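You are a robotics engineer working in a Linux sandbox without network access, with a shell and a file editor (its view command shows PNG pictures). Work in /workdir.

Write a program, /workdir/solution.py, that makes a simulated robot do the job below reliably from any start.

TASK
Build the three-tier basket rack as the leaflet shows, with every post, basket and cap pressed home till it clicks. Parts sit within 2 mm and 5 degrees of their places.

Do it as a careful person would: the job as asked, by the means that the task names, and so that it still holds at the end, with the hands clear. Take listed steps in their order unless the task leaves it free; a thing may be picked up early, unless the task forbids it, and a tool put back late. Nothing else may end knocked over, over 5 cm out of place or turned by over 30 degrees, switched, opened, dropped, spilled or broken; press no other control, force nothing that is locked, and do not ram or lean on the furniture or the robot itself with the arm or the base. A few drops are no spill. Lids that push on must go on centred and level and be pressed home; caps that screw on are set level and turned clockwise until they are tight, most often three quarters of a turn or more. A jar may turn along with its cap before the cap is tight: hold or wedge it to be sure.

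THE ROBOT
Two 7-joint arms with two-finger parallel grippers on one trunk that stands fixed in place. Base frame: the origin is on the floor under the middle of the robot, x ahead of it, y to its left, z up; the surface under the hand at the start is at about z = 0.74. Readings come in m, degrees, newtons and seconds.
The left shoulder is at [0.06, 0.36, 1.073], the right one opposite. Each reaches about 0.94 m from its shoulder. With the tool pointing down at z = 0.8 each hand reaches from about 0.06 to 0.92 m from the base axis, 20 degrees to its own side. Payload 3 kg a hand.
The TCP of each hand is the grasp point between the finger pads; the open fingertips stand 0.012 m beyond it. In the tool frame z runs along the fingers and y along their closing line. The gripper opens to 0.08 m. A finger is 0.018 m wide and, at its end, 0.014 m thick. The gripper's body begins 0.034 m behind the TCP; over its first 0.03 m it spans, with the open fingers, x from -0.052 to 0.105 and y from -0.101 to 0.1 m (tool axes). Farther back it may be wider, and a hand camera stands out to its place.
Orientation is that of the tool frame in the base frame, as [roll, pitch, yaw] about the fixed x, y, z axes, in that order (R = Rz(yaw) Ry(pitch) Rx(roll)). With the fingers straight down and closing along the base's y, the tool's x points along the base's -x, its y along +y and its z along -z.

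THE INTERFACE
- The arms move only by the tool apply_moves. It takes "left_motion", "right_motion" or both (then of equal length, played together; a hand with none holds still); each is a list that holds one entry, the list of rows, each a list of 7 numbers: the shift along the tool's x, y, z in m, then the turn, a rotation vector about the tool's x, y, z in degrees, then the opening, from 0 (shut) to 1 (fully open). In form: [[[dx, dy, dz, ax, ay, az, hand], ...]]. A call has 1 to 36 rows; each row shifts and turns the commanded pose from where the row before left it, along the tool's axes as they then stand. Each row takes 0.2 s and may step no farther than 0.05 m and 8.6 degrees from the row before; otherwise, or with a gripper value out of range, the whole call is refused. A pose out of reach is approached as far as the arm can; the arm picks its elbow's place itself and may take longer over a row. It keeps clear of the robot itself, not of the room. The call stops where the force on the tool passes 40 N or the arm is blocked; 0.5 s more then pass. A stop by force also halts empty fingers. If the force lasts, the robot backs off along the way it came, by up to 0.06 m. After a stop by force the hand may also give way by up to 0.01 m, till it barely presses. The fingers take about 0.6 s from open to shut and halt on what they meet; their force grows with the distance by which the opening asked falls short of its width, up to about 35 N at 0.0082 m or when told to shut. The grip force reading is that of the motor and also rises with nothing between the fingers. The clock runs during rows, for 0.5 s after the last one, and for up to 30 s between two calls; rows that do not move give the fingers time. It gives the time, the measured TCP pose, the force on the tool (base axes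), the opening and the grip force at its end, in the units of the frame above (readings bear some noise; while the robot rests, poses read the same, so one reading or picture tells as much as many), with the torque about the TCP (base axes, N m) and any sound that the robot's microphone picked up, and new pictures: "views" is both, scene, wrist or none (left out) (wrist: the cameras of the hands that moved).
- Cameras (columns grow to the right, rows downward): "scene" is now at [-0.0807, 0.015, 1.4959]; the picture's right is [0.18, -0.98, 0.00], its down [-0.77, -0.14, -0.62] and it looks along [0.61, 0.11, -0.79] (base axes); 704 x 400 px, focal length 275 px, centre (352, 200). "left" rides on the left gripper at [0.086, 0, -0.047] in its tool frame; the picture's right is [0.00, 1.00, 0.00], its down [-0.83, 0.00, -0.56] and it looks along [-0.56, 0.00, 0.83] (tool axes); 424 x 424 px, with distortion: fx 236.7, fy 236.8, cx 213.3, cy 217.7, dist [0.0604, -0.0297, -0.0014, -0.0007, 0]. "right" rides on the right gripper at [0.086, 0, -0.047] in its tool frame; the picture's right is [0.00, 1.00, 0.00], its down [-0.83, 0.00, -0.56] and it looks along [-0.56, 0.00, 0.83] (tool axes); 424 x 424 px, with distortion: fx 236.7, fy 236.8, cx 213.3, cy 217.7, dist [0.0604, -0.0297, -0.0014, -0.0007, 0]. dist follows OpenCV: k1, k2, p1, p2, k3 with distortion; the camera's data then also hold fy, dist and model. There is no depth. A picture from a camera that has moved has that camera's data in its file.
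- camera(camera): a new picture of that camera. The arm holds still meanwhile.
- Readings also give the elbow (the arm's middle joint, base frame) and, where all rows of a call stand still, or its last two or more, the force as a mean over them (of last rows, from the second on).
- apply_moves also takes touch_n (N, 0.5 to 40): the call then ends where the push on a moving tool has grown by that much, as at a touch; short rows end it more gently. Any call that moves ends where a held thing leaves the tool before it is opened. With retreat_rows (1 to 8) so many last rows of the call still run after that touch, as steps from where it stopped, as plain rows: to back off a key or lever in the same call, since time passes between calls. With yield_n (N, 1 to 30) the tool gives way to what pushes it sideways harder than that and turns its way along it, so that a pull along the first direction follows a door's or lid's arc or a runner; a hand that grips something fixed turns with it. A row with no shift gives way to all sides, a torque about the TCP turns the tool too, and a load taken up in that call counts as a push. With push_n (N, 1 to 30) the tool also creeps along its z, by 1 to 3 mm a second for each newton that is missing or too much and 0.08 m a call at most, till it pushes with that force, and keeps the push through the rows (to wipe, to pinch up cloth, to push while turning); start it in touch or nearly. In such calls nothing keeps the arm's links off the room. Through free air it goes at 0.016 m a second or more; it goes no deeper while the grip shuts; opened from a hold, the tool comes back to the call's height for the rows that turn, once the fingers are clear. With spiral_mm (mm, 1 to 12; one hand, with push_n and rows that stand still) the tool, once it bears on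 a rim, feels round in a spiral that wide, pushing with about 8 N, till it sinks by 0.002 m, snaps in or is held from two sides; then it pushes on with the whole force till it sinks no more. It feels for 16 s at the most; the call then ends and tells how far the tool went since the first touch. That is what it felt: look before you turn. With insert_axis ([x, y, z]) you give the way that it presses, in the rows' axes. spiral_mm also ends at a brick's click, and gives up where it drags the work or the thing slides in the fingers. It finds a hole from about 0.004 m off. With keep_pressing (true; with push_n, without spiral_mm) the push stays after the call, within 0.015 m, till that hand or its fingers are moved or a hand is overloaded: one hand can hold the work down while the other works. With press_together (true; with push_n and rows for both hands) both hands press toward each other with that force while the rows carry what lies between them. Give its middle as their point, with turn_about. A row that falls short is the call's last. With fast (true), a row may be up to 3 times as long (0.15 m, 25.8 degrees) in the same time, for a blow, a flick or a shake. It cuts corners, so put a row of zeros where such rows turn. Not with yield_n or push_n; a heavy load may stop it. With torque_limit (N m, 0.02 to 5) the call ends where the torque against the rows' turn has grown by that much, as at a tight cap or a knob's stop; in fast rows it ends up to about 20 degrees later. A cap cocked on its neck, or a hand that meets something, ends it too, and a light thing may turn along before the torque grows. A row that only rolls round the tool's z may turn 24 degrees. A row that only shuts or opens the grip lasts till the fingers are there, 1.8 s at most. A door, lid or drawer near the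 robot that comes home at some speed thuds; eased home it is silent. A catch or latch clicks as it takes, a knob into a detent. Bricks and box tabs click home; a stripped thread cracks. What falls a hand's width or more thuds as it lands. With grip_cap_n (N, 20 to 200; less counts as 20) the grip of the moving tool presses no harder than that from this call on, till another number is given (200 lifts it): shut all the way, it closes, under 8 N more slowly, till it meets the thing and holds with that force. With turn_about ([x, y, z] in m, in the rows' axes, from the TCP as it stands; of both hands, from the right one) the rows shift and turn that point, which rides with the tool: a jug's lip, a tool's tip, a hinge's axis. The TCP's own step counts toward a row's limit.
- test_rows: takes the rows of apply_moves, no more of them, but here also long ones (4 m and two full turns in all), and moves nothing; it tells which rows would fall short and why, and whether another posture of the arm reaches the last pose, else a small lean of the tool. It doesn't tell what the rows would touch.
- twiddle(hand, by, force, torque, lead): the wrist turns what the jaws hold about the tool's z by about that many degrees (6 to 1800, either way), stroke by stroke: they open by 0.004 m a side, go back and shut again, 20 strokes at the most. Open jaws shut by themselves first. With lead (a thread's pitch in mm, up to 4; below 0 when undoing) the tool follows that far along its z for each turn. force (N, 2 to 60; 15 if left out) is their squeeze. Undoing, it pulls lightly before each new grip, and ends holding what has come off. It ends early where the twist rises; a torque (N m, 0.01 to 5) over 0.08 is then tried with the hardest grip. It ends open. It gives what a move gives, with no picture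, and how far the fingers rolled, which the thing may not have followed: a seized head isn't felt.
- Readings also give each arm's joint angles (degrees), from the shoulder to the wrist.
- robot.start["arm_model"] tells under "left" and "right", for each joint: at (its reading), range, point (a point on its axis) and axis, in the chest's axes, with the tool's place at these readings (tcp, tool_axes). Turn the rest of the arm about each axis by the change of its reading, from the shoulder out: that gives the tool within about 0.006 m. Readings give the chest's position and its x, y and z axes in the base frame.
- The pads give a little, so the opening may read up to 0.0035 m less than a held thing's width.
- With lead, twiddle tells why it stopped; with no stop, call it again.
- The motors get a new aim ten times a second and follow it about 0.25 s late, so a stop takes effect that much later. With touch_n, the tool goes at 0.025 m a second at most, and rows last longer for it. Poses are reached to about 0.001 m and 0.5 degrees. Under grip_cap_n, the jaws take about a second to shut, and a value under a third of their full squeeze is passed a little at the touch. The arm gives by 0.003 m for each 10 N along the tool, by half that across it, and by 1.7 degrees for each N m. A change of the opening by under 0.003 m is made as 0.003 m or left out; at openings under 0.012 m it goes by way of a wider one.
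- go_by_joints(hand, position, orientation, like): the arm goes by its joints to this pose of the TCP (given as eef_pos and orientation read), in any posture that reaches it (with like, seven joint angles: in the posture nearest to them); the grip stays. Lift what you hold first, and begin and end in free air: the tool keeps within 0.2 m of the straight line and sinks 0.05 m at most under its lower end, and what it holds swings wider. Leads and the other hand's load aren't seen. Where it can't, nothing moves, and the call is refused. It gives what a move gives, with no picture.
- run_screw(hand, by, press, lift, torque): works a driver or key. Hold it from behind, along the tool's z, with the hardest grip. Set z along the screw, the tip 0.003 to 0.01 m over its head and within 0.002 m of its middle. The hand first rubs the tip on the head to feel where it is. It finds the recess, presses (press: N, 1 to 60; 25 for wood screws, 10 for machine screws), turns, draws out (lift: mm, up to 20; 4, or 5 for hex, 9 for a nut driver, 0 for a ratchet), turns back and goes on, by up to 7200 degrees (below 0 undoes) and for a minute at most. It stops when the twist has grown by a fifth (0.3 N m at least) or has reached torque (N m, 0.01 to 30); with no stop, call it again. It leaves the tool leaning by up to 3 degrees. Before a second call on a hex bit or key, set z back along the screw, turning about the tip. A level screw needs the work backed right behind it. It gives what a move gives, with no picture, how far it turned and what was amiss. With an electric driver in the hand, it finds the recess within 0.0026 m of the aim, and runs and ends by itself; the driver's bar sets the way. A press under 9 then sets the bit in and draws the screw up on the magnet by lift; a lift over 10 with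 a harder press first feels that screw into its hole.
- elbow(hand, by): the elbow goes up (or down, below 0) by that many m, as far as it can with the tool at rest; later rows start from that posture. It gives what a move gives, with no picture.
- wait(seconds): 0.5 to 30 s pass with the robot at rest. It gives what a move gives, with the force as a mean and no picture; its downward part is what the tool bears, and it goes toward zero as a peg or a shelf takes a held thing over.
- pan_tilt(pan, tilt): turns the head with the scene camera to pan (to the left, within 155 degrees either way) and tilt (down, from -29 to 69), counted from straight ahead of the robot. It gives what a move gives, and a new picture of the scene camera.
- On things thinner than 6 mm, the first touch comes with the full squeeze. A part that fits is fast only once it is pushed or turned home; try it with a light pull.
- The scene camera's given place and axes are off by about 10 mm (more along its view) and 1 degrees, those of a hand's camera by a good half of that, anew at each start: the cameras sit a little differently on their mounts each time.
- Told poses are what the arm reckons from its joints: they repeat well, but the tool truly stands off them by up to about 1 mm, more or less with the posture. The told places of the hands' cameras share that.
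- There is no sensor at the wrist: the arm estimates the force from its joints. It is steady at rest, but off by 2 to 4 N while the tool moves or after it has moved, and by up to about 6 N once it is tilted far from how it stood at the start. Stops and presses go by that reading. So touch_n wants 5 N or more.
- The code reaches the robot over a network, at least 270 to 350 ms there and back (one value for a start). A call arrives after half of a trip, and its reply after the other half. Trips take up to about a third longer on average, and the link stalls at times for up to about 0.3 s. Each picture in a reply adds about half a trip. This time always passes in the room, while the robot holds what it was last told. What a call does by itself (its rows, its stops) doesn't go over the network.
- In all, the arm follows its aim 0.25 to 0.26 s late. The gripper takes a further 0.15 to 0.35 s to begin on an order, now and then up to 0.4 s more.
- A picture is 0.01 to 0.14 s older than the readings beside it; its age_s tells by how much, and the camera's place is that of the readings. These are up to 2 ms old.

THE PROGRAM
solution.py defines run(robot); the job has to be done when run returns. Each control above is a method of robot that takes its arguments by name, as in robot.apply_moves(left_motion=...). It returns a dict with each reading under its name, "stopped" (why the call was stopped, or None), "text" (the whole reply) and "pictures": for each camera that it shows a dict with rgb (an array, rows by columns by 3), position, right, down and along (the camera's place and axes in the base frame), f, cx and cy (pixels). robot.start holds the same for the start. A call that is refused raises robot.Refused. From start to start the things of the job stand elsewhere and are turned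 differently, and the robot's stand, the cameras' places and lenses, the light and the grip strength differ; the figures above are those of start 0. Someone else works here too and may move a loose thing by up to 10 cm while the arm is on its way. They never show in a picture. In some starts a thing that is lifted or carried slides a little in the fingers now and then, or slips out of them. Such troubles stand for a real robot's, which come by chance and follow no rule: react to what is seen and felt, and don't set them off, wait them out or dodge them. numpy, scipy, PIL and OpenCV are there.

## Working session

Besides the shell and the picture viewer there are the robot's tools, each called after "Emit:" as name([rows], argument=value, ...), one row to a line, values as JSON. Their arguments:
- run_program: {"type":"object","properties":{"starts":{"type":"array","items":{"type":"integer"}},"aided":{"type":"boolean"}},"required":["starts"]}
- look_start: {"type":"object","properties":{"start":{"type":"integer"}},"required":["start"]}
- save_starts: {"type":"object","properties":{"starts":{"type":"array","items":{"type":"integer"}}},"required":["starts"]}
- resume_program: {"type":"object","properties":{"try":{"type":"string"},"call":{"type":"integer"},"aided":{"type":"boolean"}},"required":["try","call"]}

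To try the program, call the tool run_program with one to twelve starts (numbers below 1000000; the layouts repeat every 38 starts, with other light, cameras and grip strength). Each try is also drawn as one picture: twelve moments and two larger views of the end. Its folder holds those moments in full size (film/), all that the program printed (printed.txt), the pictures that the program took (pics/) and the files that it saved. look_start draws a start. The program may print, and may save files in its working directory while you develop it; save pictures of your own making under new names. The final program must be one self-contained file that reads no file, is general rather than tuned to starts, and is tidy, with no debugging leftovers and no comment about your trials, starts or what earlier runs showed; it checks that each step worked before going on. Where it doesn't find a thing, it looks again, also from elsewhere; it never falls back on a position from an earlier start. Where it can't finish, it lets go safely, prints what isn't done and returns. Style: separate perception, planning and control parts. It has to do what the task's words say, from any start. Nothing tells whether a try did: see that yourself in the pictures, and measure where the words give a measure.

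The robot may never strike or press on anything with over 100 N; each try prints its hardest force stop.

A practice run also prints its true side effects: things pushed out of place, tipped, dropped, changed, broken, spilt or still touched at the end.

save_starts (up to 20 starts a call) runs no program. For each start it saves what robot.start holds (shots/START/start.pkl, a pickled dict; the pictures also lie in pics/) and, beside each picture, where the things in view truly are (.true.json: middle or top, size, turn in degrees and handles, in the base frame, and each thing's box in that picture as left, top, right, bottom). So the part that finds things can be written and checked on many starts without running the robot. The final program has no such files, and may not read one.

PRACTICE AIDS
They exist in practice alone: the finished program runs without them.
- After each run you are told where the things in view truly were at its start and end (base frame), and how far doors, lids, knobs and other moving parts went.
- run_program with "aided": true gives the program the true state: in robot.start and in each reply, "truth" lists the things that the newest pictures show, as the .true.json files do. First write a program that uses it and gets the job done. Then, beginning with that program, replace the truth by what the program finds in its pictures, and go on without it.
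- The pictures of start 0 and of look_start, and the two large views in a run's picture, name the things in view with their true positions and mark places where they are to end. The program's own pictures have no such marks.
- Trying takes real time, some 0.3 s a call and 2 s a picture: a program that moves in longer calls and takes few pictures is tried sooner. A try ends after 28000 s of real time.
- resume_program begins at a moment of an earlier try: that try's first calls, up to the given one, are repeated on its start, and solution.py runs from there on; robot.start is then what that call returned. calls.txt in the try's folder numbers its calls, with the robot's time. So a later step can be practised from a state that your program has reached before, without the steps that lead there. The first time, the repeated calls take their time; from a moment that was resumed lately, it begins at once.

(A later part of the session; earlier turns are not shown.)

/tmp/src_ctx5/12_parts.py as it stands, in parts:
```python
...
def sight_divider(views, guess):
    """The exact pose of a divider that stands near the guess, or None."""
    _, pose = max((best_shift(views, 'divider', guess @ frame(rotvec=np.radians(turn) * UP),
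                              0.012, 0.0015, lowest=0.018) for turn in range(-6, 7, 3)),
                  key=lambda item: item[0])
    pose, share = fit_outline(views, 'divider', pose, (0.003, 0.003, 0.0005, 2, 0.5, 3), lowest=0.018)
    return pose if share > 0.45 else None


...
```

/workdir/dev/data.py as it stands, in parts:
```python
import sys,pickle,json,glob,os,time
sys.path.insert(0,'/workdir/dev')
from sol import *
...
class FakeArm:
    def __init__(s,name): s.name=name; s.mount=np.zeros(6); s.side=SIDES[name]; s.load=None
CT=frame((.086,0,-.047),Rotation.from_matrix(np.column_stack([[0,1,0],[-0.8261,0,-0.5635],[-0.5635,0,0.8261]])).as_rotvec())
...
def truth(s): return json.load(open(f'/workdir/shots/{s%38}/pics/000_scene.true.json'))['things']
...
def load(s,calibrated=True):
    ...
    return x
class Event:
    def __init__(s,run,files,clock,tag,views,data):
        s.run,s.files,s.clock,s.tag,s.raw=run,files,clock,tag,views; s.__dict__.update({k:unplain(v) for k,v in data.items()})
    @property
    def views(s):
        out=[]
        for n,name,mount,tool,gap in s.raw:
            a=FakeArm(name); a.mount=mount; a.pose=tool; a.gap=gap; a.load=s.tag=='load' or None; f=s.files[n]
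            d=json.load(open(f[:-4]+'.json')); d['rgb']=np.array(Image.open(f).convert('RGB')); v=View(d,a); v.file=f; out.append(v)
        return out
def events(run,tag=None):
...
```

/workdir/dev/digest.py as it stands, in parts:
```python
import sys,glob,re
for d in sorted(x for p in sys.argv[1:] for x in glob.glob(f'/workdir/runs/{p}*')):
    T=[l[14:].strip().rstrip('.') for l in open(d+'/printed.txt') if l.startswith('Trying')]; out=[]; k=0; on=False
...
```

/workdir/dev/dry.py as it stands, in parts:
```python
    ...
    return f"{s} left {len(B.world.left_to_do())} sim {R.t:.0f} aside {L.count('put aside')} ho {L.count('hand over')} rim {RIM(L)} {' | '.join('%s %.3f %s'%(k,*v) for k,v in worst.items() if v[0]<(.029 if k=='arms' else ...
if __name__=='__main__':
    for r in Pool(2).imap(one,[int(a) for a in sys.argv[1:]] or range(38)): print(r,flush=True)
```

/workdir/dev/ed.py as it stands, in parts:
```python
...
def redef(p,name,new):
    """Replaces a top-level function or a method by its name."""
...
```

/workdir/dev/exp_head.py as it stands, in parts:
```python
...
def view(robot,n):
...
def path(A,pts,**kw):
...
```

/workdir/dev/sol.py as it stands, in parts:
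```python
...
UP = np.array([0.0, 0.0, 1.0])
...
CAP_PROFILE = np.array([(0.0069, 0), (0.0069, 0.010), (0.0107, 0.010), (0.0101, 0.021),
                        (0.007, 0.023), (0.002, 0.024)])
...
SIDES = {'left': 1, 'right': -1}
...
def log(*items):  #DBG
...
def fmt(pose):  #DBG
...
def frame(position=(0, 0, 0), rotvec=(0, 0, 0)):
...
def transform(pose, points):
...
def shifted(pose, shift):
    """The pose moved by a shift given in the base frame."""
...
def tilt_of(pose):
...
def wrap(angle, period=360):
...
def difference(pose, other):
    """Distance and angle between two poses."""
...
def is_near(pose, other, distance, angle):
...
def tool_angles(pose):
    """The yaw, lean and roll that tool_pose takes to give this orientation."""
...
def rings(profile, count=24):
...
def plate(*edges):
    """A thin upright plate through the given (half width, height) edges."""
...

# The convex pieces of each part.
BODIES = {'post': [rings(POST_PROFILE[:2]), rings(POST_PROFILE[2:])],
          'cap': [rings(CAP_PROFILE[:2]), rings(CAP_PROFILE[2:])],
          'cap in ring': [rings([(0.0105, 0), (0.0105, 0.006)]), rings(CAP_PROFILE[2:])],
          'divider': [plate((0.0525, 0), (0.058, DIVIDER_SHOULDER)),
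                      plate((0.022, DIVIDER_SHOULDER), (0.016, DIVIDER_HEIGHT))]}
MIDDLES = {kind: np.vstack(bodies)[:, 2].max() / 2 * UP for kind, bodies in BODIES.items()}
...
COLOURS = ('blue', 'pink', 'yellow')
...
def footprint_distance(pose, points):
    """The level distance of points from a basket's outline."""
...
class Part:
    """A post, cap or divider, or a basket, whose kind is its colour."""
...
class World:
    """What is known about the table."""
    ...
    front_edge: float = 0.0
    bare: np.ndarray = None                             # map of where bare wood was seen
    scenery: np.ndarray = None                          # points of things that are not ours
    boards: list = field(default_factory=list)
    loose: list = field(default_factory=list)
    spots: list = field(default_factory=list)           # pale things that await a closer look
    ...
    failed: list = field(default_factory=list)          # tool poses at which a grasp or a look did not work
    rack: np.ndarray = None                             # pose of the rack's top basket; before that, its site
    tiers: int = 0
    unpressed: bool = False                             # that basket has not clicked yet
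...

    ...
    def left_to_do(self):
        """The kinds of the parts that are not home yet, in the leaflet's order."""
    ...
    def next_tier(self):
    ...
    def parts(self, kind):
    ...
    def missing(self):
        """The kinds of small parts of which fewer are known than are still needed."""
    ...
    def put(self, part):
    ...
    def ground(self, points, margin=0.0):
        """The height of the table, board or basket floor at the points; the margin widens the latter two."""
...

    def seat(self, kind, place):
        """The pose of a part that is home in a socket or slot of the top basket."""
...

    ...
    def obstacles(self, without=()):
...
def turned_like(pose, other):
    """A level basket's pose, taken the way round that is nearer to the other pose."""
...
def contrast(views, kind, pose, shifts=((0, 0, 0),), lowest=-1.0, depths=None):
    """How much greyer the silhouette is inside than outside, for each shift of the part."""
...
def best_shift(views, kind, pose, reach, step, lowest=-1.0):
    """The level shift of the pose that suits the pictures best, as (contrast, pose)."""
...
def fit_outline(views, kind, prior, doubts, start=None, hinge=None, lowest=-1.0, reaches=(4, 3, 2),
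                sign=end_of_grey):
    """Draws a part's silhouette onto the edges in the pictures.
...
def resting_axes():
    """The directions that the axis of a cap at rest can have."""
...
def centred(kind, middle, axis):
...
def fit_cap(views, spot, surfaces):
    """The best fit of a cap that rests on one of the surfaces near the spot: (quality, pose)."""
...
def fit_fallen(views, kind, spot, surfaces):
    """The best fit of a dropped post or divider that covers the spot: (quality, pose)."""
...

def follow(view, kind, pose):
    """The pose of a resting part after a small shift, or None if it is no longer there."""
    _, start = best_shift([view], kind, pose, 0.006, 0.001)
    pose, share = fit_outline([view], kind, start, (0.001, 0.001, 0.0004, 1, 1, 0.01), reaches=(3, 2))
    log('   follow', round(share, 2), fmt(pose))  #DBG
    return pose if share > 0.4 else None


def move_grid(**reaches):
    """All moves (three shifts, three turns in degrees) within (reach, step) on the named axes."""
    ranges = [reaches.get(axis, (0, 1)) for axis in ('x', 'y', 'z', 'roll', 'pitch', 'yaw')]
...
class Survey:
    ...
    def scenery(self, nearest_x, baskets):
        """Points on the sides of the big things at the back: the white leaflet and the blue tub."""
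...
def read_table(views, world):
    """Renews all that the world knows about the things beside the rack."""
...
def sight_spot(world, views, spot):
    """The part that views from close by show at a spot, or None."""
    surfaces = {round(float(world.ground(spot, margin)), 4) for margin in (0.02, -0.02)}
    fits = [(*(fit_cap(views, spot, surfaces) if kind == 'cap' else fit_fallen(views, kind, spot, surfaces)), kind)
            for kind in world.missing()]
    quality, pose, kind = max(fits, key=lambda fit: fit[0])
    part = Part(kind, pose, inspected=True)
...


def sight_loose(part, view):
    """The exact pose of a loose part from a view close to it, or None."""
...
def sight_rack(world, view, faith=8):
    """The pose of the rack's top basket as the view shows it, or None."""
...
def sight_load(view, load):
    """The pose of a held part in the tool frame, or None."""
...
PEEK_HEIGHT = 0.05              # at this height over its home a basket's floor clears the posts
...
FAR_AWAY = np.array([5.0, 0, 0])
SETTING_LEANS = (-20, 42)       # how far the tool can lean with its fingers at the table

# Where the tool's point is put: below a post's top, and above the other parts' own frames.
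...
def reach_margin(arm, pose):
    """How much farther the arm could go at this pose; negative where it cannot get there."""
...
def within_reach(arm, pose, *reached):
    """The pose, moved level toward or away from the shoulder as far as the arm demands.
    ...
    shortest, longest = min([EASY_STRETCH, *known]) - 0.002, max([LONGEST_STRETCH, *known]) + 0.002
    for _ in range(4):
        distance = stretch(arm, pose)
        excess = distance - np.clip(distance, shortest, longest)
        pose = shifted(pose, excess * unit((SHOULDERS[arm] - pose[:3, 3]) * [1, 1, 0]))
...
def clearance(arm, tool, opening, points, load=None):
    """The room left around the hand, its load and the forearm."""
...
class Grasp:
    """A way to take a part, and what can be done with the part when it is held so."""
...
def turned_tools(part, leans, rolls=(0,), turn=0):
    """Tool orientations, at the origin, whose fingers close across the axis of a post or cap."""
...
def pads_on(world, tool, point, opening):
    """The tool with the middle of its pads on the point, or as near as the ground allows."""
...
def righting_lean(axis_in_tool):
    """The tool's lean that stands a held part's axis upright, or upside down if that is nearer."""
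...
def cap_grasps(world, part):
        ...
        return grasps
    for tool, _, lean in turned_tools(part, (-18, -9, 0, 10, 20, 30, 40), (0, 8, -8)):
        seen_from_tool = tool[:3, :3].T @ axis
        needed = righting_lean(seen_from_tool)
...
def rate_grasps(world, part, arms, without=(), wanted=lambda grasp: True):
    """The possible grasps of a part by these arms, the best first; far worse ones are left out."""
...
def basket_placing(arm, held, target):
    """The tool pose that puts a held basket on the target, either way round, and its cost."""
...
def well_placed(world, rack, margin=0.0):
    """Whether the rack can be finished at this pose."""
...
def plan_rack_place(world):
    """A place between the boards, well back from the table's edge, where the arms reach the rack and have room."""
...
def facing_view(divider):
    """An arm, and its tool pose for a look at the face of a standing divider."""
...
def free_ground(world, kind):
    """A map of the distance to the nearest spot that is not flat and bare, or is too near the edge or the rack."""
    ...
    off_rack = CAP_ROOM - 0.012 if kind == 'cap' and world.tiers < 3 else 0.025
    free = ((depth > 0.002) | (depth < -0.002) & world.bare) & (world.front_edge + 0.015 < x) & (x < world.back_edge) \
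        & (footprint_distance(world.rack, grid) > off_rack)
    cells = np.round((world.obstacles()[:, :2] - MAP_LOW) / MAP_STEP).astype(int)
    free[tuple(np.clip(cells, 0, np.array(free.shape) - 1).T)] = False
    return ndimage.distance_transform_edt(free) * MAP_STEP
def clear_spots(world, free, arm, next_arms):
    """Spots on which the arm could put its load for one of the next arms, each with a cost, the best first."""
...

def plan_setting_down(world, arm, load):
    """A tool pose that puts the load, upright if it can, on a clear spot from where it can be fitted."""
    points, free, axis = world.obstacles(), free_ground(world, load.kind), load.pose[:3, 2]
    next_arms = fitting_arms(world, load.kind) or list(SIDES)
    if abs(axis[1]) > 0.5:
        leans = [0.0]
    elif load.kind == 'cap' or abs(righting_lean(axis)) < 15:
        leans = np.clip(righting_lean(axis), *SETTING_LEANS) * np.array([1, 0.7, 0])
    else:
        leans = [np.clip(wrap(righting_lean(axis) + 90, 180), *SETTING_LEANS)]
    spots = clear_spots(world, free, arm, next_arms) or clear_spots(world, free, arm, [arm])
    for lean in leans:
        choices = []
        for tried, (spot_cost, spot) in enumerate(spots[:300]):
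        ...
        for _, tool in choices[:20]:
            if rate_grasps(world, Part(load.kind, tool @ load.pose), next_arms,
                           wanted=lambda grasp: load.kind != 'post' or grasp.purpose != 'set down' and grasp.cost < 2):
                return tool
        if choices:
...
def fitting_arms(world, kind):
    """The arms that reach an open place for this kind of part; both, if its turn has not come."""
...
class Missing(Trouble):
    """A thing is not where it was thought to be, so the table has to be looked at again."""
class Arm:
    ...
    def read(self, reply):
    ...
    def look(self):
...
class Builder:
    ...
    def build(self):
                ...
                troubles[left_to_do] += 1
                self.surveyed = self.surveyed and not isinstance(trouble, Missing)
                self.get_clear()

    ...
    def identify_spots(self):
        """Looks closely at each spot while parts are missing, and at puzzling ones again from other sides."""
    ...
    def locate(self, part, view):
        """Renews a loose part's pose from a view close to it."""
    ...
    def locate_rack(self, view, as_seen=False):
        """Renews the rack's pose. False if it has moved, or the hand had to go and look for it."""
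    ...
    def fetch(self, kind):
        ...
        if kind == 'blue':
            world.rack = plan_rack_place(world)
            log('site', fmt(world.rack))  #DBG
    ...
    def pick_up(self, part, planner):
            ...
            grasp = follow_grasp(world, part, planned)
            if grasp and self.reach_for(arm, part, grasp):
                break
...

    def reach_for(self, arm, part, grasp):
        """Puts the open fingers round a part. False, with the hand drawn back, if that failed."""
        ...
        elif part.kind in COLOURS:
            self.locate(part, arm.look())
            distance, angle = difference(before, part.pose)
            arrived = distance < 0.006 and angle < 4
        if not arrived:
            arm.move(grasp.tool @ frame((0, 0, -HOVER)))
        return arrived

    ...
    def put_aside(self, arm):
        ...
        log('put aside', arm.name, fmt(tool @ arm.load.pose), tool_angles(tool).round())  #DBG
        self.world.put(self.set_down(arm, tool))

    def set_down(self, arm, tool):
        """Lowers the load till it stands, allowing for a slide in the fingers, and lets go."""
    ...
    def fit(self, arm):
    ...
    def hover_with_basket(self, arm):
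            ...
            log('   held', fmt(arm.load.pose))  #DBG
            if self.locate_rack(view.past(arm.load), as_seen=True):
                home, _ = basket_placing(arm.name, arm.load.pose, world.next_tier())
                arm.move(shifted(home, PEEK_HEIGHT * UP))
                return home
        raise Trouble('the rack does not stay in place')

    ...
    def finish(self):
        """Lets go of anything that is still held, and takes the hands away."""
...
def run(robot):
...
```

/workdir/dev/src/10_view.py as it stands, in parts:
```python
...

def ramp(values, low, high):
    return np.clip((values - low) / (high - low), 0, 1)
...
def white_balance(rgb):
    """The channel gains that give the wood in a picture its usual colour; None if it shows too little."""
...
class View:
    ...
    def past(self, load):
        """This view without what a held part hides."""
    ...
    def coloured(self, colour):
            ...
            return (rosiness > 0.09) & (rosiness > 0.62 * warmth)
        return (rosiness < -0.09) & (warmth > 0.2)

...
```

```bash
cd /workdir/dev; ./pe <<'EOF'
sub('10_view.py','''def ramp(values''','''WOOD_RATIOS = np.array([0.277, -0.388])                 # the logarithms of its red and its blue over its green


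def ramp(values''',1)
sub('10_view.py',"return (rosiness < -0.09) & (warmth > 0.2)","return (rosiness < -0.06) & (warmth > 0.2)",1)
sub('04_shapes.py',"""# The convex pieces of each part.
""","""# The two convex pieces of each part. Of a cap in the shade, only the top may stand out.
""",1)
sub('04_shapes.py',"""          'divider': [plate(""","""          'cap top': [rings(CAP_PROFILE[3:]), rings(CAP_PROFILE[4:])],
          'divider': [plate(""",1)
redef('12_parts.py','fit_cap','''def fit_cap(views, spot, surfaces_at):
    """The best fit of a cap that rests on one of the surfaces near the spot: (quality, pose)."""
    level, tilted = [], []
    for surface in surfaces_at(spot, 0.02):
        upright = frame(np.r_[spot[:2], surface])
        middle = transform(best_shift(views, 'cap', upright, 0.018, 0.0015)[1], MIDDLES['cap'])
        for shape, axis in [('cap in ring', UP), ('cap top', UP)] + [('cap', axis) for axis in resting_axes()]:
            choice = (*best_shift(views, shape, centred(shape, middle, axis), 0.004, 0.001), shape, surface)
            (level if abs(axis[2]) > 0.99 else tilted).append(choice)
    fits = []
    for _, pose, shape, surface in level + sorted(tilted, key=lambda choice: -choice[0])[:5]:
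        turn = 1.5 if abs(pose[2, 2]) > 0.99 else 5
        pose, share = fit_outline(views, shape, pose, (0.001, 0.001, 0.001, turn, turn, 0.01), reaches=(3, 2))
        likelihood = 0.13 * (tilt_of(pose) < 15) - 0.3 * (shape == 'cap top') \\
            - 0.3 * (surface not in surfaces_at(transform(pose, MIDDLES['cap']), 0.007))
        fits.append((share + contrast(views, shape, pose)[0] + likelihood, pose))
    log('   cap fits', [(round(float(q), 2), round(tilt_of(p)), round(float(p[2, 3]), 4)) for q, p in fits])  #DBG
    global FITS; FITS = fits  #DBG
    return max(fits, key=lambda fit: fit[0])
''')
redef('12_parts.py','follow','''def follow(view, kind, pose):
    """The pose of a resting part after a small shift, or None if it is no longer there."""
    for shape, enough in [(kind, 0.4)] + [('cap top', 0.7)] * (kind == 'cap' and tilt_of(pose) < 15):
        _, start = best_shift([view], shape, pose, 0.006, 0.001)
        found, share = fit_outline([view], shape, start, (0.001, 0.001, 0.0004, 1, 1, 0.01), reaches=(3, 2))
        log('   follow', shape, round(share, 2), fmt(found))  #DBG
        if share > enough:
            return found
    return None
'''.replace("[('cap top', 0.7)] * (kind == 'cap' and tilt_of(pose) < 15)","[('cap top', 0.7)] * bool(kind == 'cap' and tilt_of(pose) < 15)"))
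sub('13_survey.py',"""    surfaces = {round(float(world.ground(spot, margin)), 4) for margin in (0.02, -0.02)}
    fits = [(*(fit_cap(views, spot, surfaces) if kind == 'cap' else fit_fallen(views, kind, spot, surfaces)), kind)
            for kind in world.missing()]
""","""    fits = [(*(fit_cap(views, spot, world.surfaces_at) if kind == 'cap' else
               fit_fallen(views, kind, spot, world.surfaces_at(spot, 0.02))), kind) for kind in world.missing()]
""",1)
sub('05_world.py','''    def seat(self, kind, place):''','''    def surfaces_at(self, point, doubt):
        """The heights that the ground may have at a point, if that is doubtful by so much."""
        return {round(float(self.ground(point, margin)), 3) for margin in (doubt, -doubt)}

    def seat(self, kind, place):''',1)
sub('05_world.py',"""    rack: np.ndarray = None                             # pose of the rack's top basket; before that, its site
""","""    site: np.ndarray = None                             # where the rack is meant to stand
    rack: np.ndarray = None                             # pose of the rack's top basket; before that, its site
""",1)
sub('40_job.py',"            world.rack = plan_rack_place(world)","            world.site = world.rack = plan_rack_place(world)",1)
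sub('22_plans.py',"""    free = ((depth > 0.002) | (depth < -0.002) & world.bare) & (world.front_edge + 0.015 < x) & (x < world.back_edge) \\
        & (footprint_distance(world.rack, grid) > off_rack)
""","""    free = ((depth > 0.002) | (depth < -0.002) & world.bare) & (world.front_edge + 0.015 < x) & (x < world.back_edge)
    for place in (world.rack, world.rack if well_placed(world, world.rack) else world.site):
        free &= footprint_distance(place, grid) > off_rack
""",1)
sub('20_reach.py',"SETTING_LEANS = (-20, 42)       # how far the tool can lean with its fingers at the table\n","SETTING_LEANS = (-26, 49)       # how far the tool can lean with its fingers at the table\nCAP_SLACK = 19                  # a cap that is let go at this tilt still rights itself\n",1)
sub('22_plans.py',"""    for tool, _, lean in turned_tools(part, (-18, -9, 0, 10, 20, 30, 40), (0, 8, -8)):
""","""    for tool, _, lean in turned_tools(part, (-24, -18, -9, 0, 10, 20, 30, 38, 44), (0, 8, -8)):
""",1)
sub('22_plans.py',"""        cost = (9 if wrong_way_up else left_over / 10) + abs(lean) / 60 + 4 * (tilt > 110) \\
            + abs(tool_angles(tool)[2]) / 4
        grasps.append(Grasp(pads_on(world, tool, transform(part.pose, 0.016 * UP), 0.036),
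""","""        cost = (9 if wrong_way_up or left_over > CAP_SLACK else left_over / 10) + abs(lean) / 60 + 4 * (tilt > 110) \\
            + abs(tool_angles(tool)[2]) / 4
        grasps.append(Grasp(pads_on(world, tool, transform(part.pose, 0.017 * UP), 0.036),
""",1)
sub('22_plans.py','''def plan_setting_down(world, arm, load):
    """A tool pose that puts the load, upright if it can, on a clear spot from where it can be fitted."""
    points, free, axis = world.obstacles(), free_ground(world, load.kind), load.pose[:3, 2]
    next_arms = fitting_arms(world, load.kind) or list(SIDES)
    if abs(axis[1]) > 0.5:
        leans = [0.0]
    elif load.kind == 'cap' or abs(righting_lean(axis)) < 15:
        leans = np.clip(righting_lean(axis), *SETTING_LEANS) * np.array([1, 0.7, 0])
    else:
        leans = [np.clip(wrap(righting_lean(axis) + 90, 180), *SETTING_LEANS)]
    spots = clear_spots(world, free, arm, next_arms) or clear_spots(world, free, arm, [arm])
    for lean in leans:
''','''def setting_leans(load):
    """The tool's leans, the best first, at which a held post or cap comes to stand or, at last, to lie."""
    axis = load.pose[:3, 2]
    if abs(axis[1]) > 0.5:
        return [0.0]
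    righting = righting_lean(axis)
    most = np.clip(righting, *SETTING_LEANS if load.kind == 'cap' else (-15, 15))
    leans = [lean for lean in most - np.sign(most) * np.array([0, 2, 4, 8, 16])
             if abs(righting - lean) < (CAP_SLACK + 4 if load.kind == 'cap' else 3)]
    return leans + [np.clip(wrap(righting + 90, 180), -20, 42)]


def plan_setting_down(world, arm, load):
    """A tool pose that puts the load, upright if it can, on a clear spot from where it can be fitted."""
    points, free = world.obstacles(), free_ground(world, load.kind)
    next_arms = fitting_arms(world, load.kind) or list(SIDES)
    spots = clear_spots(world, free, arm, next_arms) or clear_spots(world, free, arm, [arm])
    for lean in setting_leans(load):
''',1)
sub('22_plans.py',"""            if rate_grasps(world, Part(load.kind, tool @ load.pose), next_arms,
                           wanted=lambda grasp: load.kind != 'post' or grasp.purpose != 'set down' and grasp.cost < 2):
""","""            if rate_grasps(world, settled(world, Part(load.kind, tool @ load.pose)), next_arms,
                           wanted=lambda grasp: grasp.cost < 2.5):
""",1)
sub('22_plans.py','''def plan_setting_down(''','''def settled(world, part):
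    """A cap that was let go nearly upright or nearly upside down, once it has come to rest."""
    if part.kind != 'cap' or abs(part.pose[2, 2]) < 0.9:
        return part
    middle = np.r_[part.middle[:2], world.ground(part.middle)] + MIDDLES['cap']
    return Part('cap', centred('cap', middle, np.sign(part.pose[2, 2]) * UP))


def plan_setting_down(''',1)
sub('40_job.py',"""        self.world.put(self.set_down(arm, tool))
""","""        part = self.set_down(arm, tool)
        if part.kind == 'cap' and tilt_of(part.pose) > 4:           # it may have come to rest in any way
            self.world.spots = [np.r_[part.middle[:2], self.world.ground(part.middle)]]
            self.identify_spots()
        else:
            self.world.put(part)
""",1)
sub('40_job.py',"""        for _ in range(4):
            planned = planner(world, part)
""","""        for attempt in range(4):
            planned = planner(world, part)
""",1)
sub('40_job.py',"if grasp and self.reach_for(arm, part, grasp):","if grasp and self.reach_for(arm, part, grasp, seen_twice=attempt > 0):",1)
sub('40_job.py',"def reach_for(self, arm, part, grasp):","def reach_for(self, arm, part, grasp, seen_twice):",1)
sub('40_job.py',"""            self.locate(part, arm.look())
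            distance, angle = difference(before, part.pose)
            arrived = distance < 0.006 and angle < 4
""","""            try:
                self.locate(part, arm.look())
                arrived = is_near(before, part.pose, 0.006, 4)
            except Missing:
                arrived = seen_twice
""",1)
sub('40_job.py',"""            if self.locate_rack(view.past(arm.load), as_seen=True):
                home, _ = basket_placing(arm.name, arm.load.pose, world.next_tier())
""","""            if self.locate_rack(view.past(arm.load), as_seen=True):
                home, _ = basket_placing(arm.name, arm.load.pose, world.next_tier())
                if reach_margin(arm.name, shifted(home, PEEK_HEIGHT * UP)) < -0.008:
                    raise Missing('the rack has moved out of reach')
""",1)
sub('40_job.py',"""                self.surveyed = self.surveyed and not isinstance(trouble, Missing)
""","""                if isinstance(trouble, Missing) or troubles[left_to_do] % 2 == 0:
                    self.surveyed = False
""",1)
EOF
sed -i 's/s.side=SIDES\[name\]; s.load=None/s.side=SIDES[name]; s.load=None; s.gains=None/' data.py
python3 - <<'EOF'
s=open('/workdir/dev/data.py').read()
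s=s.replace("a.load=s.tag=='load' or None; f=s.files[n]","a.load=s.tag=='load' or None; f=s.files[n]; a.gains=run_gains(s.run,name)")
s=s.replace("class Event:","""@functools.lru_cache(None)
def run_gains(run,name):
    if 'white_balance' not in globals(): return None
    for f in sorted(glob.glob(f'/workdir/runs/{run}/pics/*_{name}.png'),key=lambda f:int(os.path.basename(f).split('_')[0])):
        g=white_balance(np.array(Image.open(f).convert('RGB'),np.float32))
        if g is not None: return g
class Event:""")
open('/workdir/dev/data.py','w').write(s)
EOF
head -5 data.py; cat > /tmp/reg.py <<'EOF'
"""Replays the stored sightings with the present code."""
import sys; sys.path.insert(0,'/workdir/dev')
from data import *
import sol
from multiprocessing import Pool
sol.log=lambda *a:None
def one(run):
    out=[]; n=collections.Counter(); last=None; E=events(run)
    for e in E:
        if e.tag=='state': W=e.world
        if e.tag=='load': last=e
        if e.tag not in TAGS: continue
        V=e.views; old=e.result; kind=getattr(getattr(e,'part',None),'kind',e.tag)
        if e.tag=='locate': new=sight_loose(e.part,V[0])
        elif e.tag=='load': new=sight_load(V[0],e.part)
        elif e.tag=='spot': new=sight_spot(e.world,V,e.spot); new=new and new.pose; old=old and old.pose
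        elif e.tag=='rack':
            w=replace(W,rack=e.before,tiers=e.tiers); v=V[0]
            if last and last.raw[0][0]==e.raw[0][0]: v=v.past(Part(last.part.kind,last.part.pose if last.result is None else last.result))
            elif v.gap<.025 and v.gap>.001 and old is None: continue
            new=sight_rack(w,v)
        n[e.tag]+=1
        if (new is None)!=(old is None): out.append(f'{run[4:]} {e.clock:.0f} {e.tag} {kind} '+('LOST' if new is None else 'gained '+fmt(new)))
        elif new is not None:
            d=np.linalg.norm(transform(new,MIDDLES.get(kind,[0,0,.012]))-transform(old,MIDDLES.get(kind,[0,0,.012]))); a=np.degrees(np.arccos(np.clip(new[:3,2]@old[:3,2],-1,1)))
            if d>(.003 if e.tag=='spot' else .0012) or a>8: out.append(f'{run[4:]} {e.clock:.0f} {e.tag} {kind} moved {d*1e3:.1f} tilt {tilt_of(old):.0f}>{tilt_of(new):.0f}')
    return out,n
TAGS=sys.argv[1].split(',')
if __name__=='__main__':
    N=collections.Counter()
    for o,n in Pool(2).imap(one,[os.path.basename(d) for p in sys.argv[2:] for d in sorted(glob.glob(f'/workdir/runs/{p}*'))]):
        N+=n
        if o: print('\n'.join(o[:5]),'+%d'%(len(o)-5) if len(o)>5 else '',flush=True)
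    print(N)
EOF
time ./py -W ignore /tmp/reg.py locate,load,rack,spot 039
```

```text
import sys,pickle,json,glob,os,time
sys.path.insert(0,'/workdir/dev')
from sol import *
from PIL import Image
np.set_printoptions(precision=4,suppress=True,linewidth=170)
start156 143 spot spot moved 9.6 tilt 140>0
start156 314 spot spot moved 9.0 tilt 141>0
start156 966 spot spot moved 9.1 tilt 134>0
start156 1099 spot spot moved 9.0 tilt 141>0
start156 1209 spot spot moved 9.2 tilt 135>0 +5
start158 915 locate divider LOST 
start165 766 rack rack gained (674.5 36.8 837.5 | 0.0 0.0 -89.4)
start165 780 rack rack gained (674.3 36.9 837.7 | 0.0 0.0 -89.4)
start165 794 rack rack gained (674.5 36.9 837.6 | 0.0 0.0 -89.4)
start165 809 rack rack gained (674.4 37.0 837.4 | 0.0 0.0 -89.4) 
start183 301 locate post moved 1.2 tilt 0>0
start183 527 locate yellow gained (729.1 -303.1 752.4 | -0.2 -0.2 76.7)
start183 640 locate yellow gained (729.3 -303.2 752.1 | -0.3 -0.3 76.7)
start183 751 locate yellow gained (729.2 -303.3 752.2 | -0.2 -0.2 76.7)
start183 867 locate yellow gained (729.2 -303.5 752.4 | -0.2 -0.2 76.7) +1
start184 945 locate cap gained (572.9 -399.7 750.5 | -0.9 -0.7 0.0)
start184 1042 locate cap gained (573.2 -399.1 750.1 | -1.0 -0.4 0.0) 
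Counter({'locate': 308, 'load': 249, 'rack': 215, 'spot': 124})
real	1m0.540s
user	1m53.451s
sys	0m1.010s
```

```bash
cd /workdir/dev; ./py -W ignore /tmp/reg.py locate,load,rack,spot 036; grep -E "divider|follow" /workdir/runs/039_start158/log.txt | awk '$1>=900 && $1<=925' | cut -c1-140; cat > /tmp/reg2.py <<'EOF'
import sys; sys.path.insert(0,'/workdir/dev')
from data import *
import sol
from multiprocessing import Pool
sol.log=lambda *a:None
def one(run):
    e=events(run,'survey')[0]; o=e.world; w=World(table=o.table); read_table(e.views,w); s=int(run.split('start')[1])
    caps=[np.array(t['centre'][:2]) for t in truth(s) if 'cap' in t['name']]
    found=sum(any(np.linalg.norm(c-p[:2])<.02 for p in w.spots) for c in caps)
    d=lambda w:(sum(p.kind in COLOURS for p in w.loose),len(w.parts('post')),len(w.parts('divider')),len(w.spots),len(w.scenery)//100)
    db=max(difference(turned_like(a.pose,b.pose),b.pose)[0] for a in w.loose for b in o.loose if a.kind==b.kind in COLOURS)
    return f'{s} {d(o)}>{d(w)} caps {found}/{len(caps)} b{db*1e3:.0f} e{(w.front_edge-o.front_edge)*1e3:.0f}'.replace(', ',',')
if __name__=='__main__':
    print(' | '.join(Pool(2).imap(one,[os.path.basename(d) for p in sys.argv[1:] for d in sorted(glob.glob(f'/workdir/runs/{p}*'))])))
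EOF
./py -W ignore /tmp/reg2.py 036 039
```

```text
start114 705 load cap LOST
start114 752 load cap gained (-3.0 -0.9 23.3 | 180.0 0.3 180.0) 
start118 166 spot spot gained (283.5 -462.0 740.4 | 0.1 -0.5 -0.0)
start118 1035 spot spot gained (283.5 -462.1 740.4 | 0.1 -0.4 -0.0) 
start130 360 rack rack gained (546.2 111.5 848.4 | 0.0 0.0 -91.3)
start130 364 rack rack gained (545.8 111.6 848.8 | 0.0 0.0 -91.1)
start130 369 rack rack gained (545.8 111.7 848.7 | 0.0 0.0 -91.0)
start130 374 rack rack gained (545.7 111.6 848.8 | 0.0 0.0 -91.1)
start130 379 rack rack gained (545.7 111.6 849.0 | 0.0 0.0 -91.1) +142
Counter({'rack': 357, 'locate': 278, 'load': 244, 'spot': 95})
  906 pick divider (483.0 -351.0 748.8 | 0.0 0.0 92.0)
  915    locate divider (483.0 -351.0 748.8 | 0.0 0.0 92.0) -> (482.4 -355.6 748.8 | -0.1 0.1 89.8)
  921    follow 1.0 (483.0 -355.6 748.8 | -0.1 0.1 90.0)
  921    locate divider (482.4 -355.6 748.8 | -0.1 0.1 89.8) -> (483.0 -355.6 748.8 | -0.1 0.1 90.0)
114 (3,8,2,4,23)>(3,8,2,4,25) caps 3/3 b3 e0 | 118 (3,8,2,4,60)>(3,8,2,4,61) caps 3/3 b2 e0 | 120 (3,7,2,4,31)>(3,7,2,4,34) caps 3/3 b4 e0 | 121 (3,8,2,4,15)>(3,8,2,4,16) caps 3/3 b4 e0 | 123 (3,8,2,4,25)>(3,8,2,4,25) caps 3/3 b1 e0 | 130 (3,8,2,4,26)>(3,8,2,5,29) caps 3/3 b2 e-3 | 133 (3,8,2,4,22)>(3,8,2,4,22) caps 3/3 b3 e0 | 134 (3,8,2,4,23)>(3,8,2,4,24) caps 3/3 b3 e0 | 137 (3,8,2,4,13)>(3,8,2,5,13) caps 3/3 b3 e0 | 139 (3,8,2,5,22)>(3,8,2,5,22) caps 3/3 b5 e0 | 145 (3,8,2,4,23)>(3,8,2,4,23) caps 3/3 b3 e0 | 148 (3,8,2,4,13)>(3,8,2,4,13) caps 3/3 b1 e0 | 156 (3,8,2,4,68)>(3,8,2,4,68) caps 3/3 b1 e0 | 158 (3,8,2,4,34)>(3,8,2,4,34) caps 3/3 b1 e0 | 159 (3,8,2,4,16)>(3,8,2,4,16) caps 3/3 b3 e0 | 165 (3,8,2,4,24)>(3,8,2,4,24) caps 3/3 b6 e0 | 166 (3,8,2,4,24)>(3,8,2,4,24) caps 3/3 b4 e0 | 168 (3,8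,2,5,30)>(3,8,2,5,30) caps 3/3 b2 e0 | 171 (3,8,2,4,22)>(3,8,2,4,22) caps 3/3 b4 e0 | 175 (3,8,2,4,13)>(3,8,2,4,13) caps 3/3 b5 e0 | 183 (3,8,2,4,24)>(3,8,2,4,25) caps 3/3 b6 e0 | 184 (3,8,2,4,23)>(3,8,2,4,23) caps 3/3 b6 e0 | 186 (3,8,2,4,13)>(3,8,2,4,13) caps 3/3 b1 e0 | 189 (3,8,2,4,14)>(3,8,2,4,14) caps 3/3 b3 e0
```

```bash
cd /workdir/dev; cat > /tmp/v3.py <<'EOF'
import sys; sys.path.insert(0,'/workdir/dev')
from data import *
out=[]
for d in sorted(glob.glob('/workdir/runs/03[69]*')):
    for e in events(os.path.basename(d),'locate'):
        if e.part.kind=='divider' and not e.part.inspected:
            V=e.views; r=[]
            for sh in ((0,0,0),(.04,0,0)):
                g=shifted(e.part.pose,sh)
                sc,p=max((best_shift(V,'divider',g@frame(rotvec=np.radians(t)*UP),.012,.0015,lowest=.018) for t in range(-6,7,3)),key=lambda i:i[0])
                f=[fit_outline(V,'divider',p,(.003,.003,.0005,2,.5,3),lowest=.018,sign=s) for s in (end_of_grey,end_of_smooth)]
                r+=[sc,f[0][1],f[1][1]]
                if not sh[0]: r+=[difference(f[0][0],f[1][0])[0]*1e3]
            out.append(r)
out=np.array(out); np.set_printoptions(precision=2); print(out[np.argsort(out[:,1])][:8]); print(out.min(0),out.max(0),len(out))
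EOF
./py -W ignore /tmp/v3.py
```

```text
[[0.21 0.42 0.53 3.27 0.12 0.2  0.21]
 [0.24 0.51 0.74 3.35 0.12 0.19 0.18]
 [0.48 0.87 0.59 2.22 0.09 0.15 0.12]
 [0.37 0.87 0.8  3.14 0.14 0.21 0.22]
 [0.33 0.87 0.7  2.25 0.11 0.17 0.19]
 [0.34 0.88 0.68 2.63 0.11 0.19 0.14]
 [0.77 0.88 0.89 0.11 0.15 0.19 0.16]
 [0.52 0.91 0.58 2.07 0.12 0.13 0.09]]
[0.21 0.42 0.53 0.07 0.09 0.13 0.09] [0.77 0.98 0.98 3.35 0.17 0.21 0.23] 28
```

```bash
cd /workdir/dev; ./pe <<'EOF'
sub('12_parts.py',"return pose if share > 0.45 else None","return pose if share > 0.32 else None",1)
EOF
cat resume.py; cat > /tmp/exp_site.py <<'EOF'
def experiment(b, robot):
    b.world.site = b.world.rack
    b.build(); b.finish(); print(b.world.left_to_do())
EOF
python3 resume.py 039_start175 1054 /tmp/exp_site.py
```

```text
"""resume.py RUN CLOCK [experiment.py] [call]: writes a solution.py that takes up the state dumped last before CLOCK."""
import sys,pickle,base64,subprocess,zlib
run,clock=sys.argv[1],float(sys.argv[2]); f=open(f'/workdir/runs/{run}/events.pkl','rb'); best=None
while True:
    try: e=pickle.load(f)
    except EOFError: break
    if e[1]=='state' and e[0]<=clock+.6: best=e
calls=[l.split() for l in open(f'/workdir/runs/{run}/calls.txt') if l[0].isdigit() or l.lstrip()[:1].isdigit()]
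call=min((c for c in calls if c[3]!='camera'),key=lambda c:abs(float(c[1])-best[0]))
body=open(sys.argv[3]).read() if len(sys.argv)>3 and sys.argv[3]!='-' else 'def experiment(b, robot):\n    b.build(); b.finish(); print("left", b.world.left_to_do())\n'
open('/tmp/tail.py','w').write(f'''import base64,zlib
STATE=pickle.loads(zlib.decompress(base64.b64decode("{base64.b64encode(zlib.compress(pickle.dumps(best[3]))).decode()}")))
def unplain(x):
    if isinstance(x,list): return [unplain(i) for i in x]
    if isinstance(x,tuple) and len(x)==2 and x[0] in('World','Part'):
        cls={{'World':World,'Part':Part}}[x[0]]; return cls(**{{k:unplain(v) for k,v in x[1].items() if k in cls.__dataclass_fields__}})
    return x
{body}
def run(robot):
    robot.start.setdefault('pictures',{{}})
    b=Builder(robot); b.world=unplain(STATE['world']); b.surveyed=STATE['surveyed']; b.calibrated=set(SIDES); b.surveys=1; b.first_views=[]
    for n,(mount,load,gap,aim,opening) in STATE['arms'].items():
        a=b.arms[n]; a.mount,a.load,a.held_gap,a.opening=mount,unplain(load),gap,opening; a.taken_at=shifted(aim,-.025*UP)
        if difference(aim,a.pose)[0]<.002: a.aim=aim
    experiment(b,robot)
''')
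subprocess.run(['python3','/workdir/dev/build.py','/tmp/tail.py'])
print('state at',best[0],'-> call',call[:4])
state at 1053.5 -> call ['688', '1053.5', 's', 'apply_moves']
```

Emit:
resume_program(try="039_start175", call=688)

```text
start 175: the program ran to its end; ended at 1438 s after 243 calls; force stops 1, the hardest at 40 N; side effects: none; picture: runs/040_start175/film.png
truly, at the start (base frame, m): footed blue basket middle [0.705, 0.075, 0.767], turned -13.0 degrees; white basket divider middle [0.655, 0.347, 0.774], turned -87.0 degrees; white basket divider middle [0.63, -0.262, 0.774], turned -91.0 degrees; pink basket middle [0.855, 0.332, 0.772], turned 92.0 degrees; yellow basket middle [0.89, -0.23, 0.772], turned 2.0 degrees; grey post middle [0.708, 0.439, 0.793], turned 93.0 degrees; grey post middle [0.711, 0.38, 0.793], turned 93.0 degrees; grey post middle [0.715, 0.32, 0.793], turned 93.0 degrees; grey post middle [0.718, 0.26, 0.793], turned 93.0 degrees; grey post middle [0.689, -0.173, 0.793], turned 89.0 degrees; grey post middle [0.688, -0.233, 0.793], turned 89.0 degrees; grey post middle [0.687, -0.293, 0.793], turned 89.0 degrees; grey post middle [0.686, -0.353, 0.793], turned 89.0 degrees; grey dome cap middle [0.589, 0.478, 0.752], turned 130.0 degrees; grey dome cap middle [0.587, 0.364, 0.752], turned 161.0 degrees; grey dome cap middle [0.666, -0.06, 0.752], turned 41.0 degrees
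truly, at the end (base frame, m): footed blue basket middle [0.67, 0.029, 0.767], turned -89.0 degrees; white basket divider middle [0.669, 0.063, 0.952], turned 1.0 degrees; pink basket middle [0.67, 0.029, 0.859], turned 91.0 degrees; yellow basket middle [0.67, 0.029, 0.947], turned -89.0 degrees; grey post middle [0.605, 0.131, 0.914], turned 74.0 degrees; grey post middle [0.729, 0.134, 0.914], turned 120.0 degrees; grey post middle [0.605, 0.131, 0.826], turned 120.0 degrees; grey post middle [0.729, 0.134, 0.826], turned 105.0 degrees; grey post middle [0.734, -0.074, 0.826], turned 156.0 degrees; grey post middle [0.734, -0.074, 0.914], turned 96.0 degrees; grey post middle [0.61, -0.077, 0.826], turned 156.0 degrees; grey post middle [0.61, -0.077, 0.914], turned 105.0 degrees; grey dome cap middle [0.605, 0.131, 0.972], turned -11.0 degrees; grey dome cap middle [0.729, 0.134, 0.972], turned 143.0 degrees; grey dome cap middle [0.734, -0.074, 0.972], turned 107.0 degrees; grey dome cap middle [0.61, -0.077, 0.972], turned -151.0 degrees
Trying again: the cap slipped out of the fingers.
Trying again: the left arm met something on its way.
[]
```

```bash
cd /workdir/runs; grep -E "shift|TROUBLE|STOP|pick |spot .*cap|grasp |aside|down at|snap|grip" 040_start175/log.txt | cut -c1-170 | head -36
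```

```text
 1054 shift yellow [ 2.00000000e-01 -1.11022302e-16  0.00000000e+00]
 1054 pick yellow (663.9 37.8 926.7 | 0.0 0.0 -89.8)
 1054    grasp left fit 0.02 [-90.  -0. -12.] 0.197
 1066    grip yellow 0.0143 [0.1, 2.2, 1.5]
 1080 pick cap (684.7 180.7 752.6 | 90.1 -30.0 -31.7)
 1080    grasp left set down 12.11 [ 58. -24.  -0.] 0.087
 1095    grip cap 0.0205 [-3.7, 0.8, 1.4]
 1097 put aside left (795.0 401.5 751.7 | -0.0 -16.8 -90.0) [-90.  49.   0.]
 1112    down at (-0.9 0.5 -0.1 | -0.1 0.2 0.0)
 1126    spot [0.796 0.404 0.75 ] ('cap', '(794.6 402.3 751.0 | -0.2 -0.3 0.0)')
 1126 shift yellow [-2.00000000e-01 -1.11022302e-16  0.00000000e+00]
 1126 pick yellow (865.3 38.8 926.7 | 0.0 0.0 -90.1)
 1126    grasp left fit 0.56 [-90.  -0. -12.] 0.022
 1140    grip yellow 0.0143 [-1.2, 0.5, 1.9]
 1154 pick cap (794.6 402.3 751.0 | -0.2 -0.3 0.0)
 1154    grasp left fit 0.07 [0. 0. 0.] 0.051
 1167    grip cap 0.0203 [-1.3, 3.4, 3.4]
 1172    STOP stopped in row 7 (left hand): the held thing left the tool; the commanded pose is now the measured one (728.7 308.7 906.3 | -179.9 -0.2 173.6) 0.0
 1172 TROUBLE the cap slipped out of the fingers
 1231    spot [0.741 0.327 0.75 ] ('cap', '(739.7 325.4 751.2 | -0.3 -0.4 0.0)')
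 1231 pick cap (739.7 325.4 751.2 | -0.3 -0.4 0.0)
 1231    grasp left fit 0.67 [0. 0. 0.] 0.106
 1240    grip cap 0.0205 [-0.6, 1.1, 2.9]
 1262    heard snap
 1266 pick divider (651.0 348.0 749.7 | 0.0 0.0 92.0)
 1269    grasp left fit 0.22 [-87.   0.   0.] 0.191
 1283    grip divider 0.0019 [-1.0, 2.0, 2.0]
 1324 pick divider (981.0 6.0 740.7 | 0.0 0.0 80.0)
 1327    STOP stopped in row 11 (left hand): the force on the tool passed its limit at 40 N (the readings are from after the stop); the commanded pose is now the measured
 1327 TROUBLE the left arm met something on its way
 1371 pick divider (630.0 -264.0 749.7 | 0.0 0.0 88.0)
 1378    grasp right fit 0.22 [89.  0.  0.] 0.209
 1390    grip divider 0.0019 [-0.7, 1.3, 1.2]
```

```bash
cd /workdir/runs; grep -E -B3 "STOP.*40 N" 040_start175/log.txt | cut -c1-300; cd ../dev; cat > /tmp/v4.py <<'EOF'
import sys; sys.path.insert(0,'/workdir/dev')
from data import *
e=[e for e in events('040_start175','state') if e.clock<=1324.6][-1]; w=e.world
d=[p for p in w.parts('divider') if p.pose[0,3]>.9][0]; name,pose=facing_view(d); goal=within_reach(name,pose); print(name,fmt(goal),fmt(e.arms[name][3]),clearance(name,goal,.06,w.obstacles([d])),w.scenery.min(0),w.back_edge)
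EOF
./py -W ignore /tmp/v4.py
```

```text
 1310    in slot (-2.8 1.7 0.3 | -0.8 -0.1 -179.8)
 1322    tab 0.2
 1324 pick divider (981.0 6.0 740.7 | 0.0 0.0 80.0)
 1327    STOP stopped in row 11 (left hand): the force on the tool passed its limit at 40 N (the readings are from after the stop); the commanded pose is now the measured one (798.0 77.5 907.0 | 179.7 -0.7 170.1) 0.0599
left (802.1 74.8 865.7 | 180.0 0.0 170.0) (665.0 66.6 1050.0 | 179.1 0.0 -178.4) -0.03433333333333334 [ 0.858  -0.111   0.7507] 0.9910000000000001
```

```bash
cd /workdir/dev; wc -l src/*.py; cat build.py; cat pe; ls /workdir/runs | tail -5
```

```text
   161 src/00_head.py
    33 src/04_shapes.py
   206 src/05_world.py
   163 src/10_view.py
   200 src/11_basket.py
   290 src/12_parts.py
   263 src/13_survey.py
    76 src/20_reach.py
    92 src/21_room.py
   587 src/22_plans.py
   188 src/30_arm.py
   560 src/40_job.py
  2819 total
import sys,glob,os
os.chdir('/workdir/dev')
src=''.join(open(f).read() for f in sorted(glob.glob('src/*.py')))
open('/workdir/dev/sol.py','w').write(src.rstrip()+'\n')
if len(sys.argv)>1:
    open('/workdir/solution.py','w').write(src.rstrip()+'\n'+''.join('\n\n'+open(f).read() for f in sys.argv[1:] if f!='final'))
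#!/bin/bash
# runs an edit script from stdin
cd /workdir/dev; (echo "from ed import *"; cat) > /tmp/_edit.py; PYTHONPATH=$PYTHONPATH:/workdir/dev python3 /tmp/_edit.py
039_start183
039_start184
039_start186
039_start189
040_start175
```

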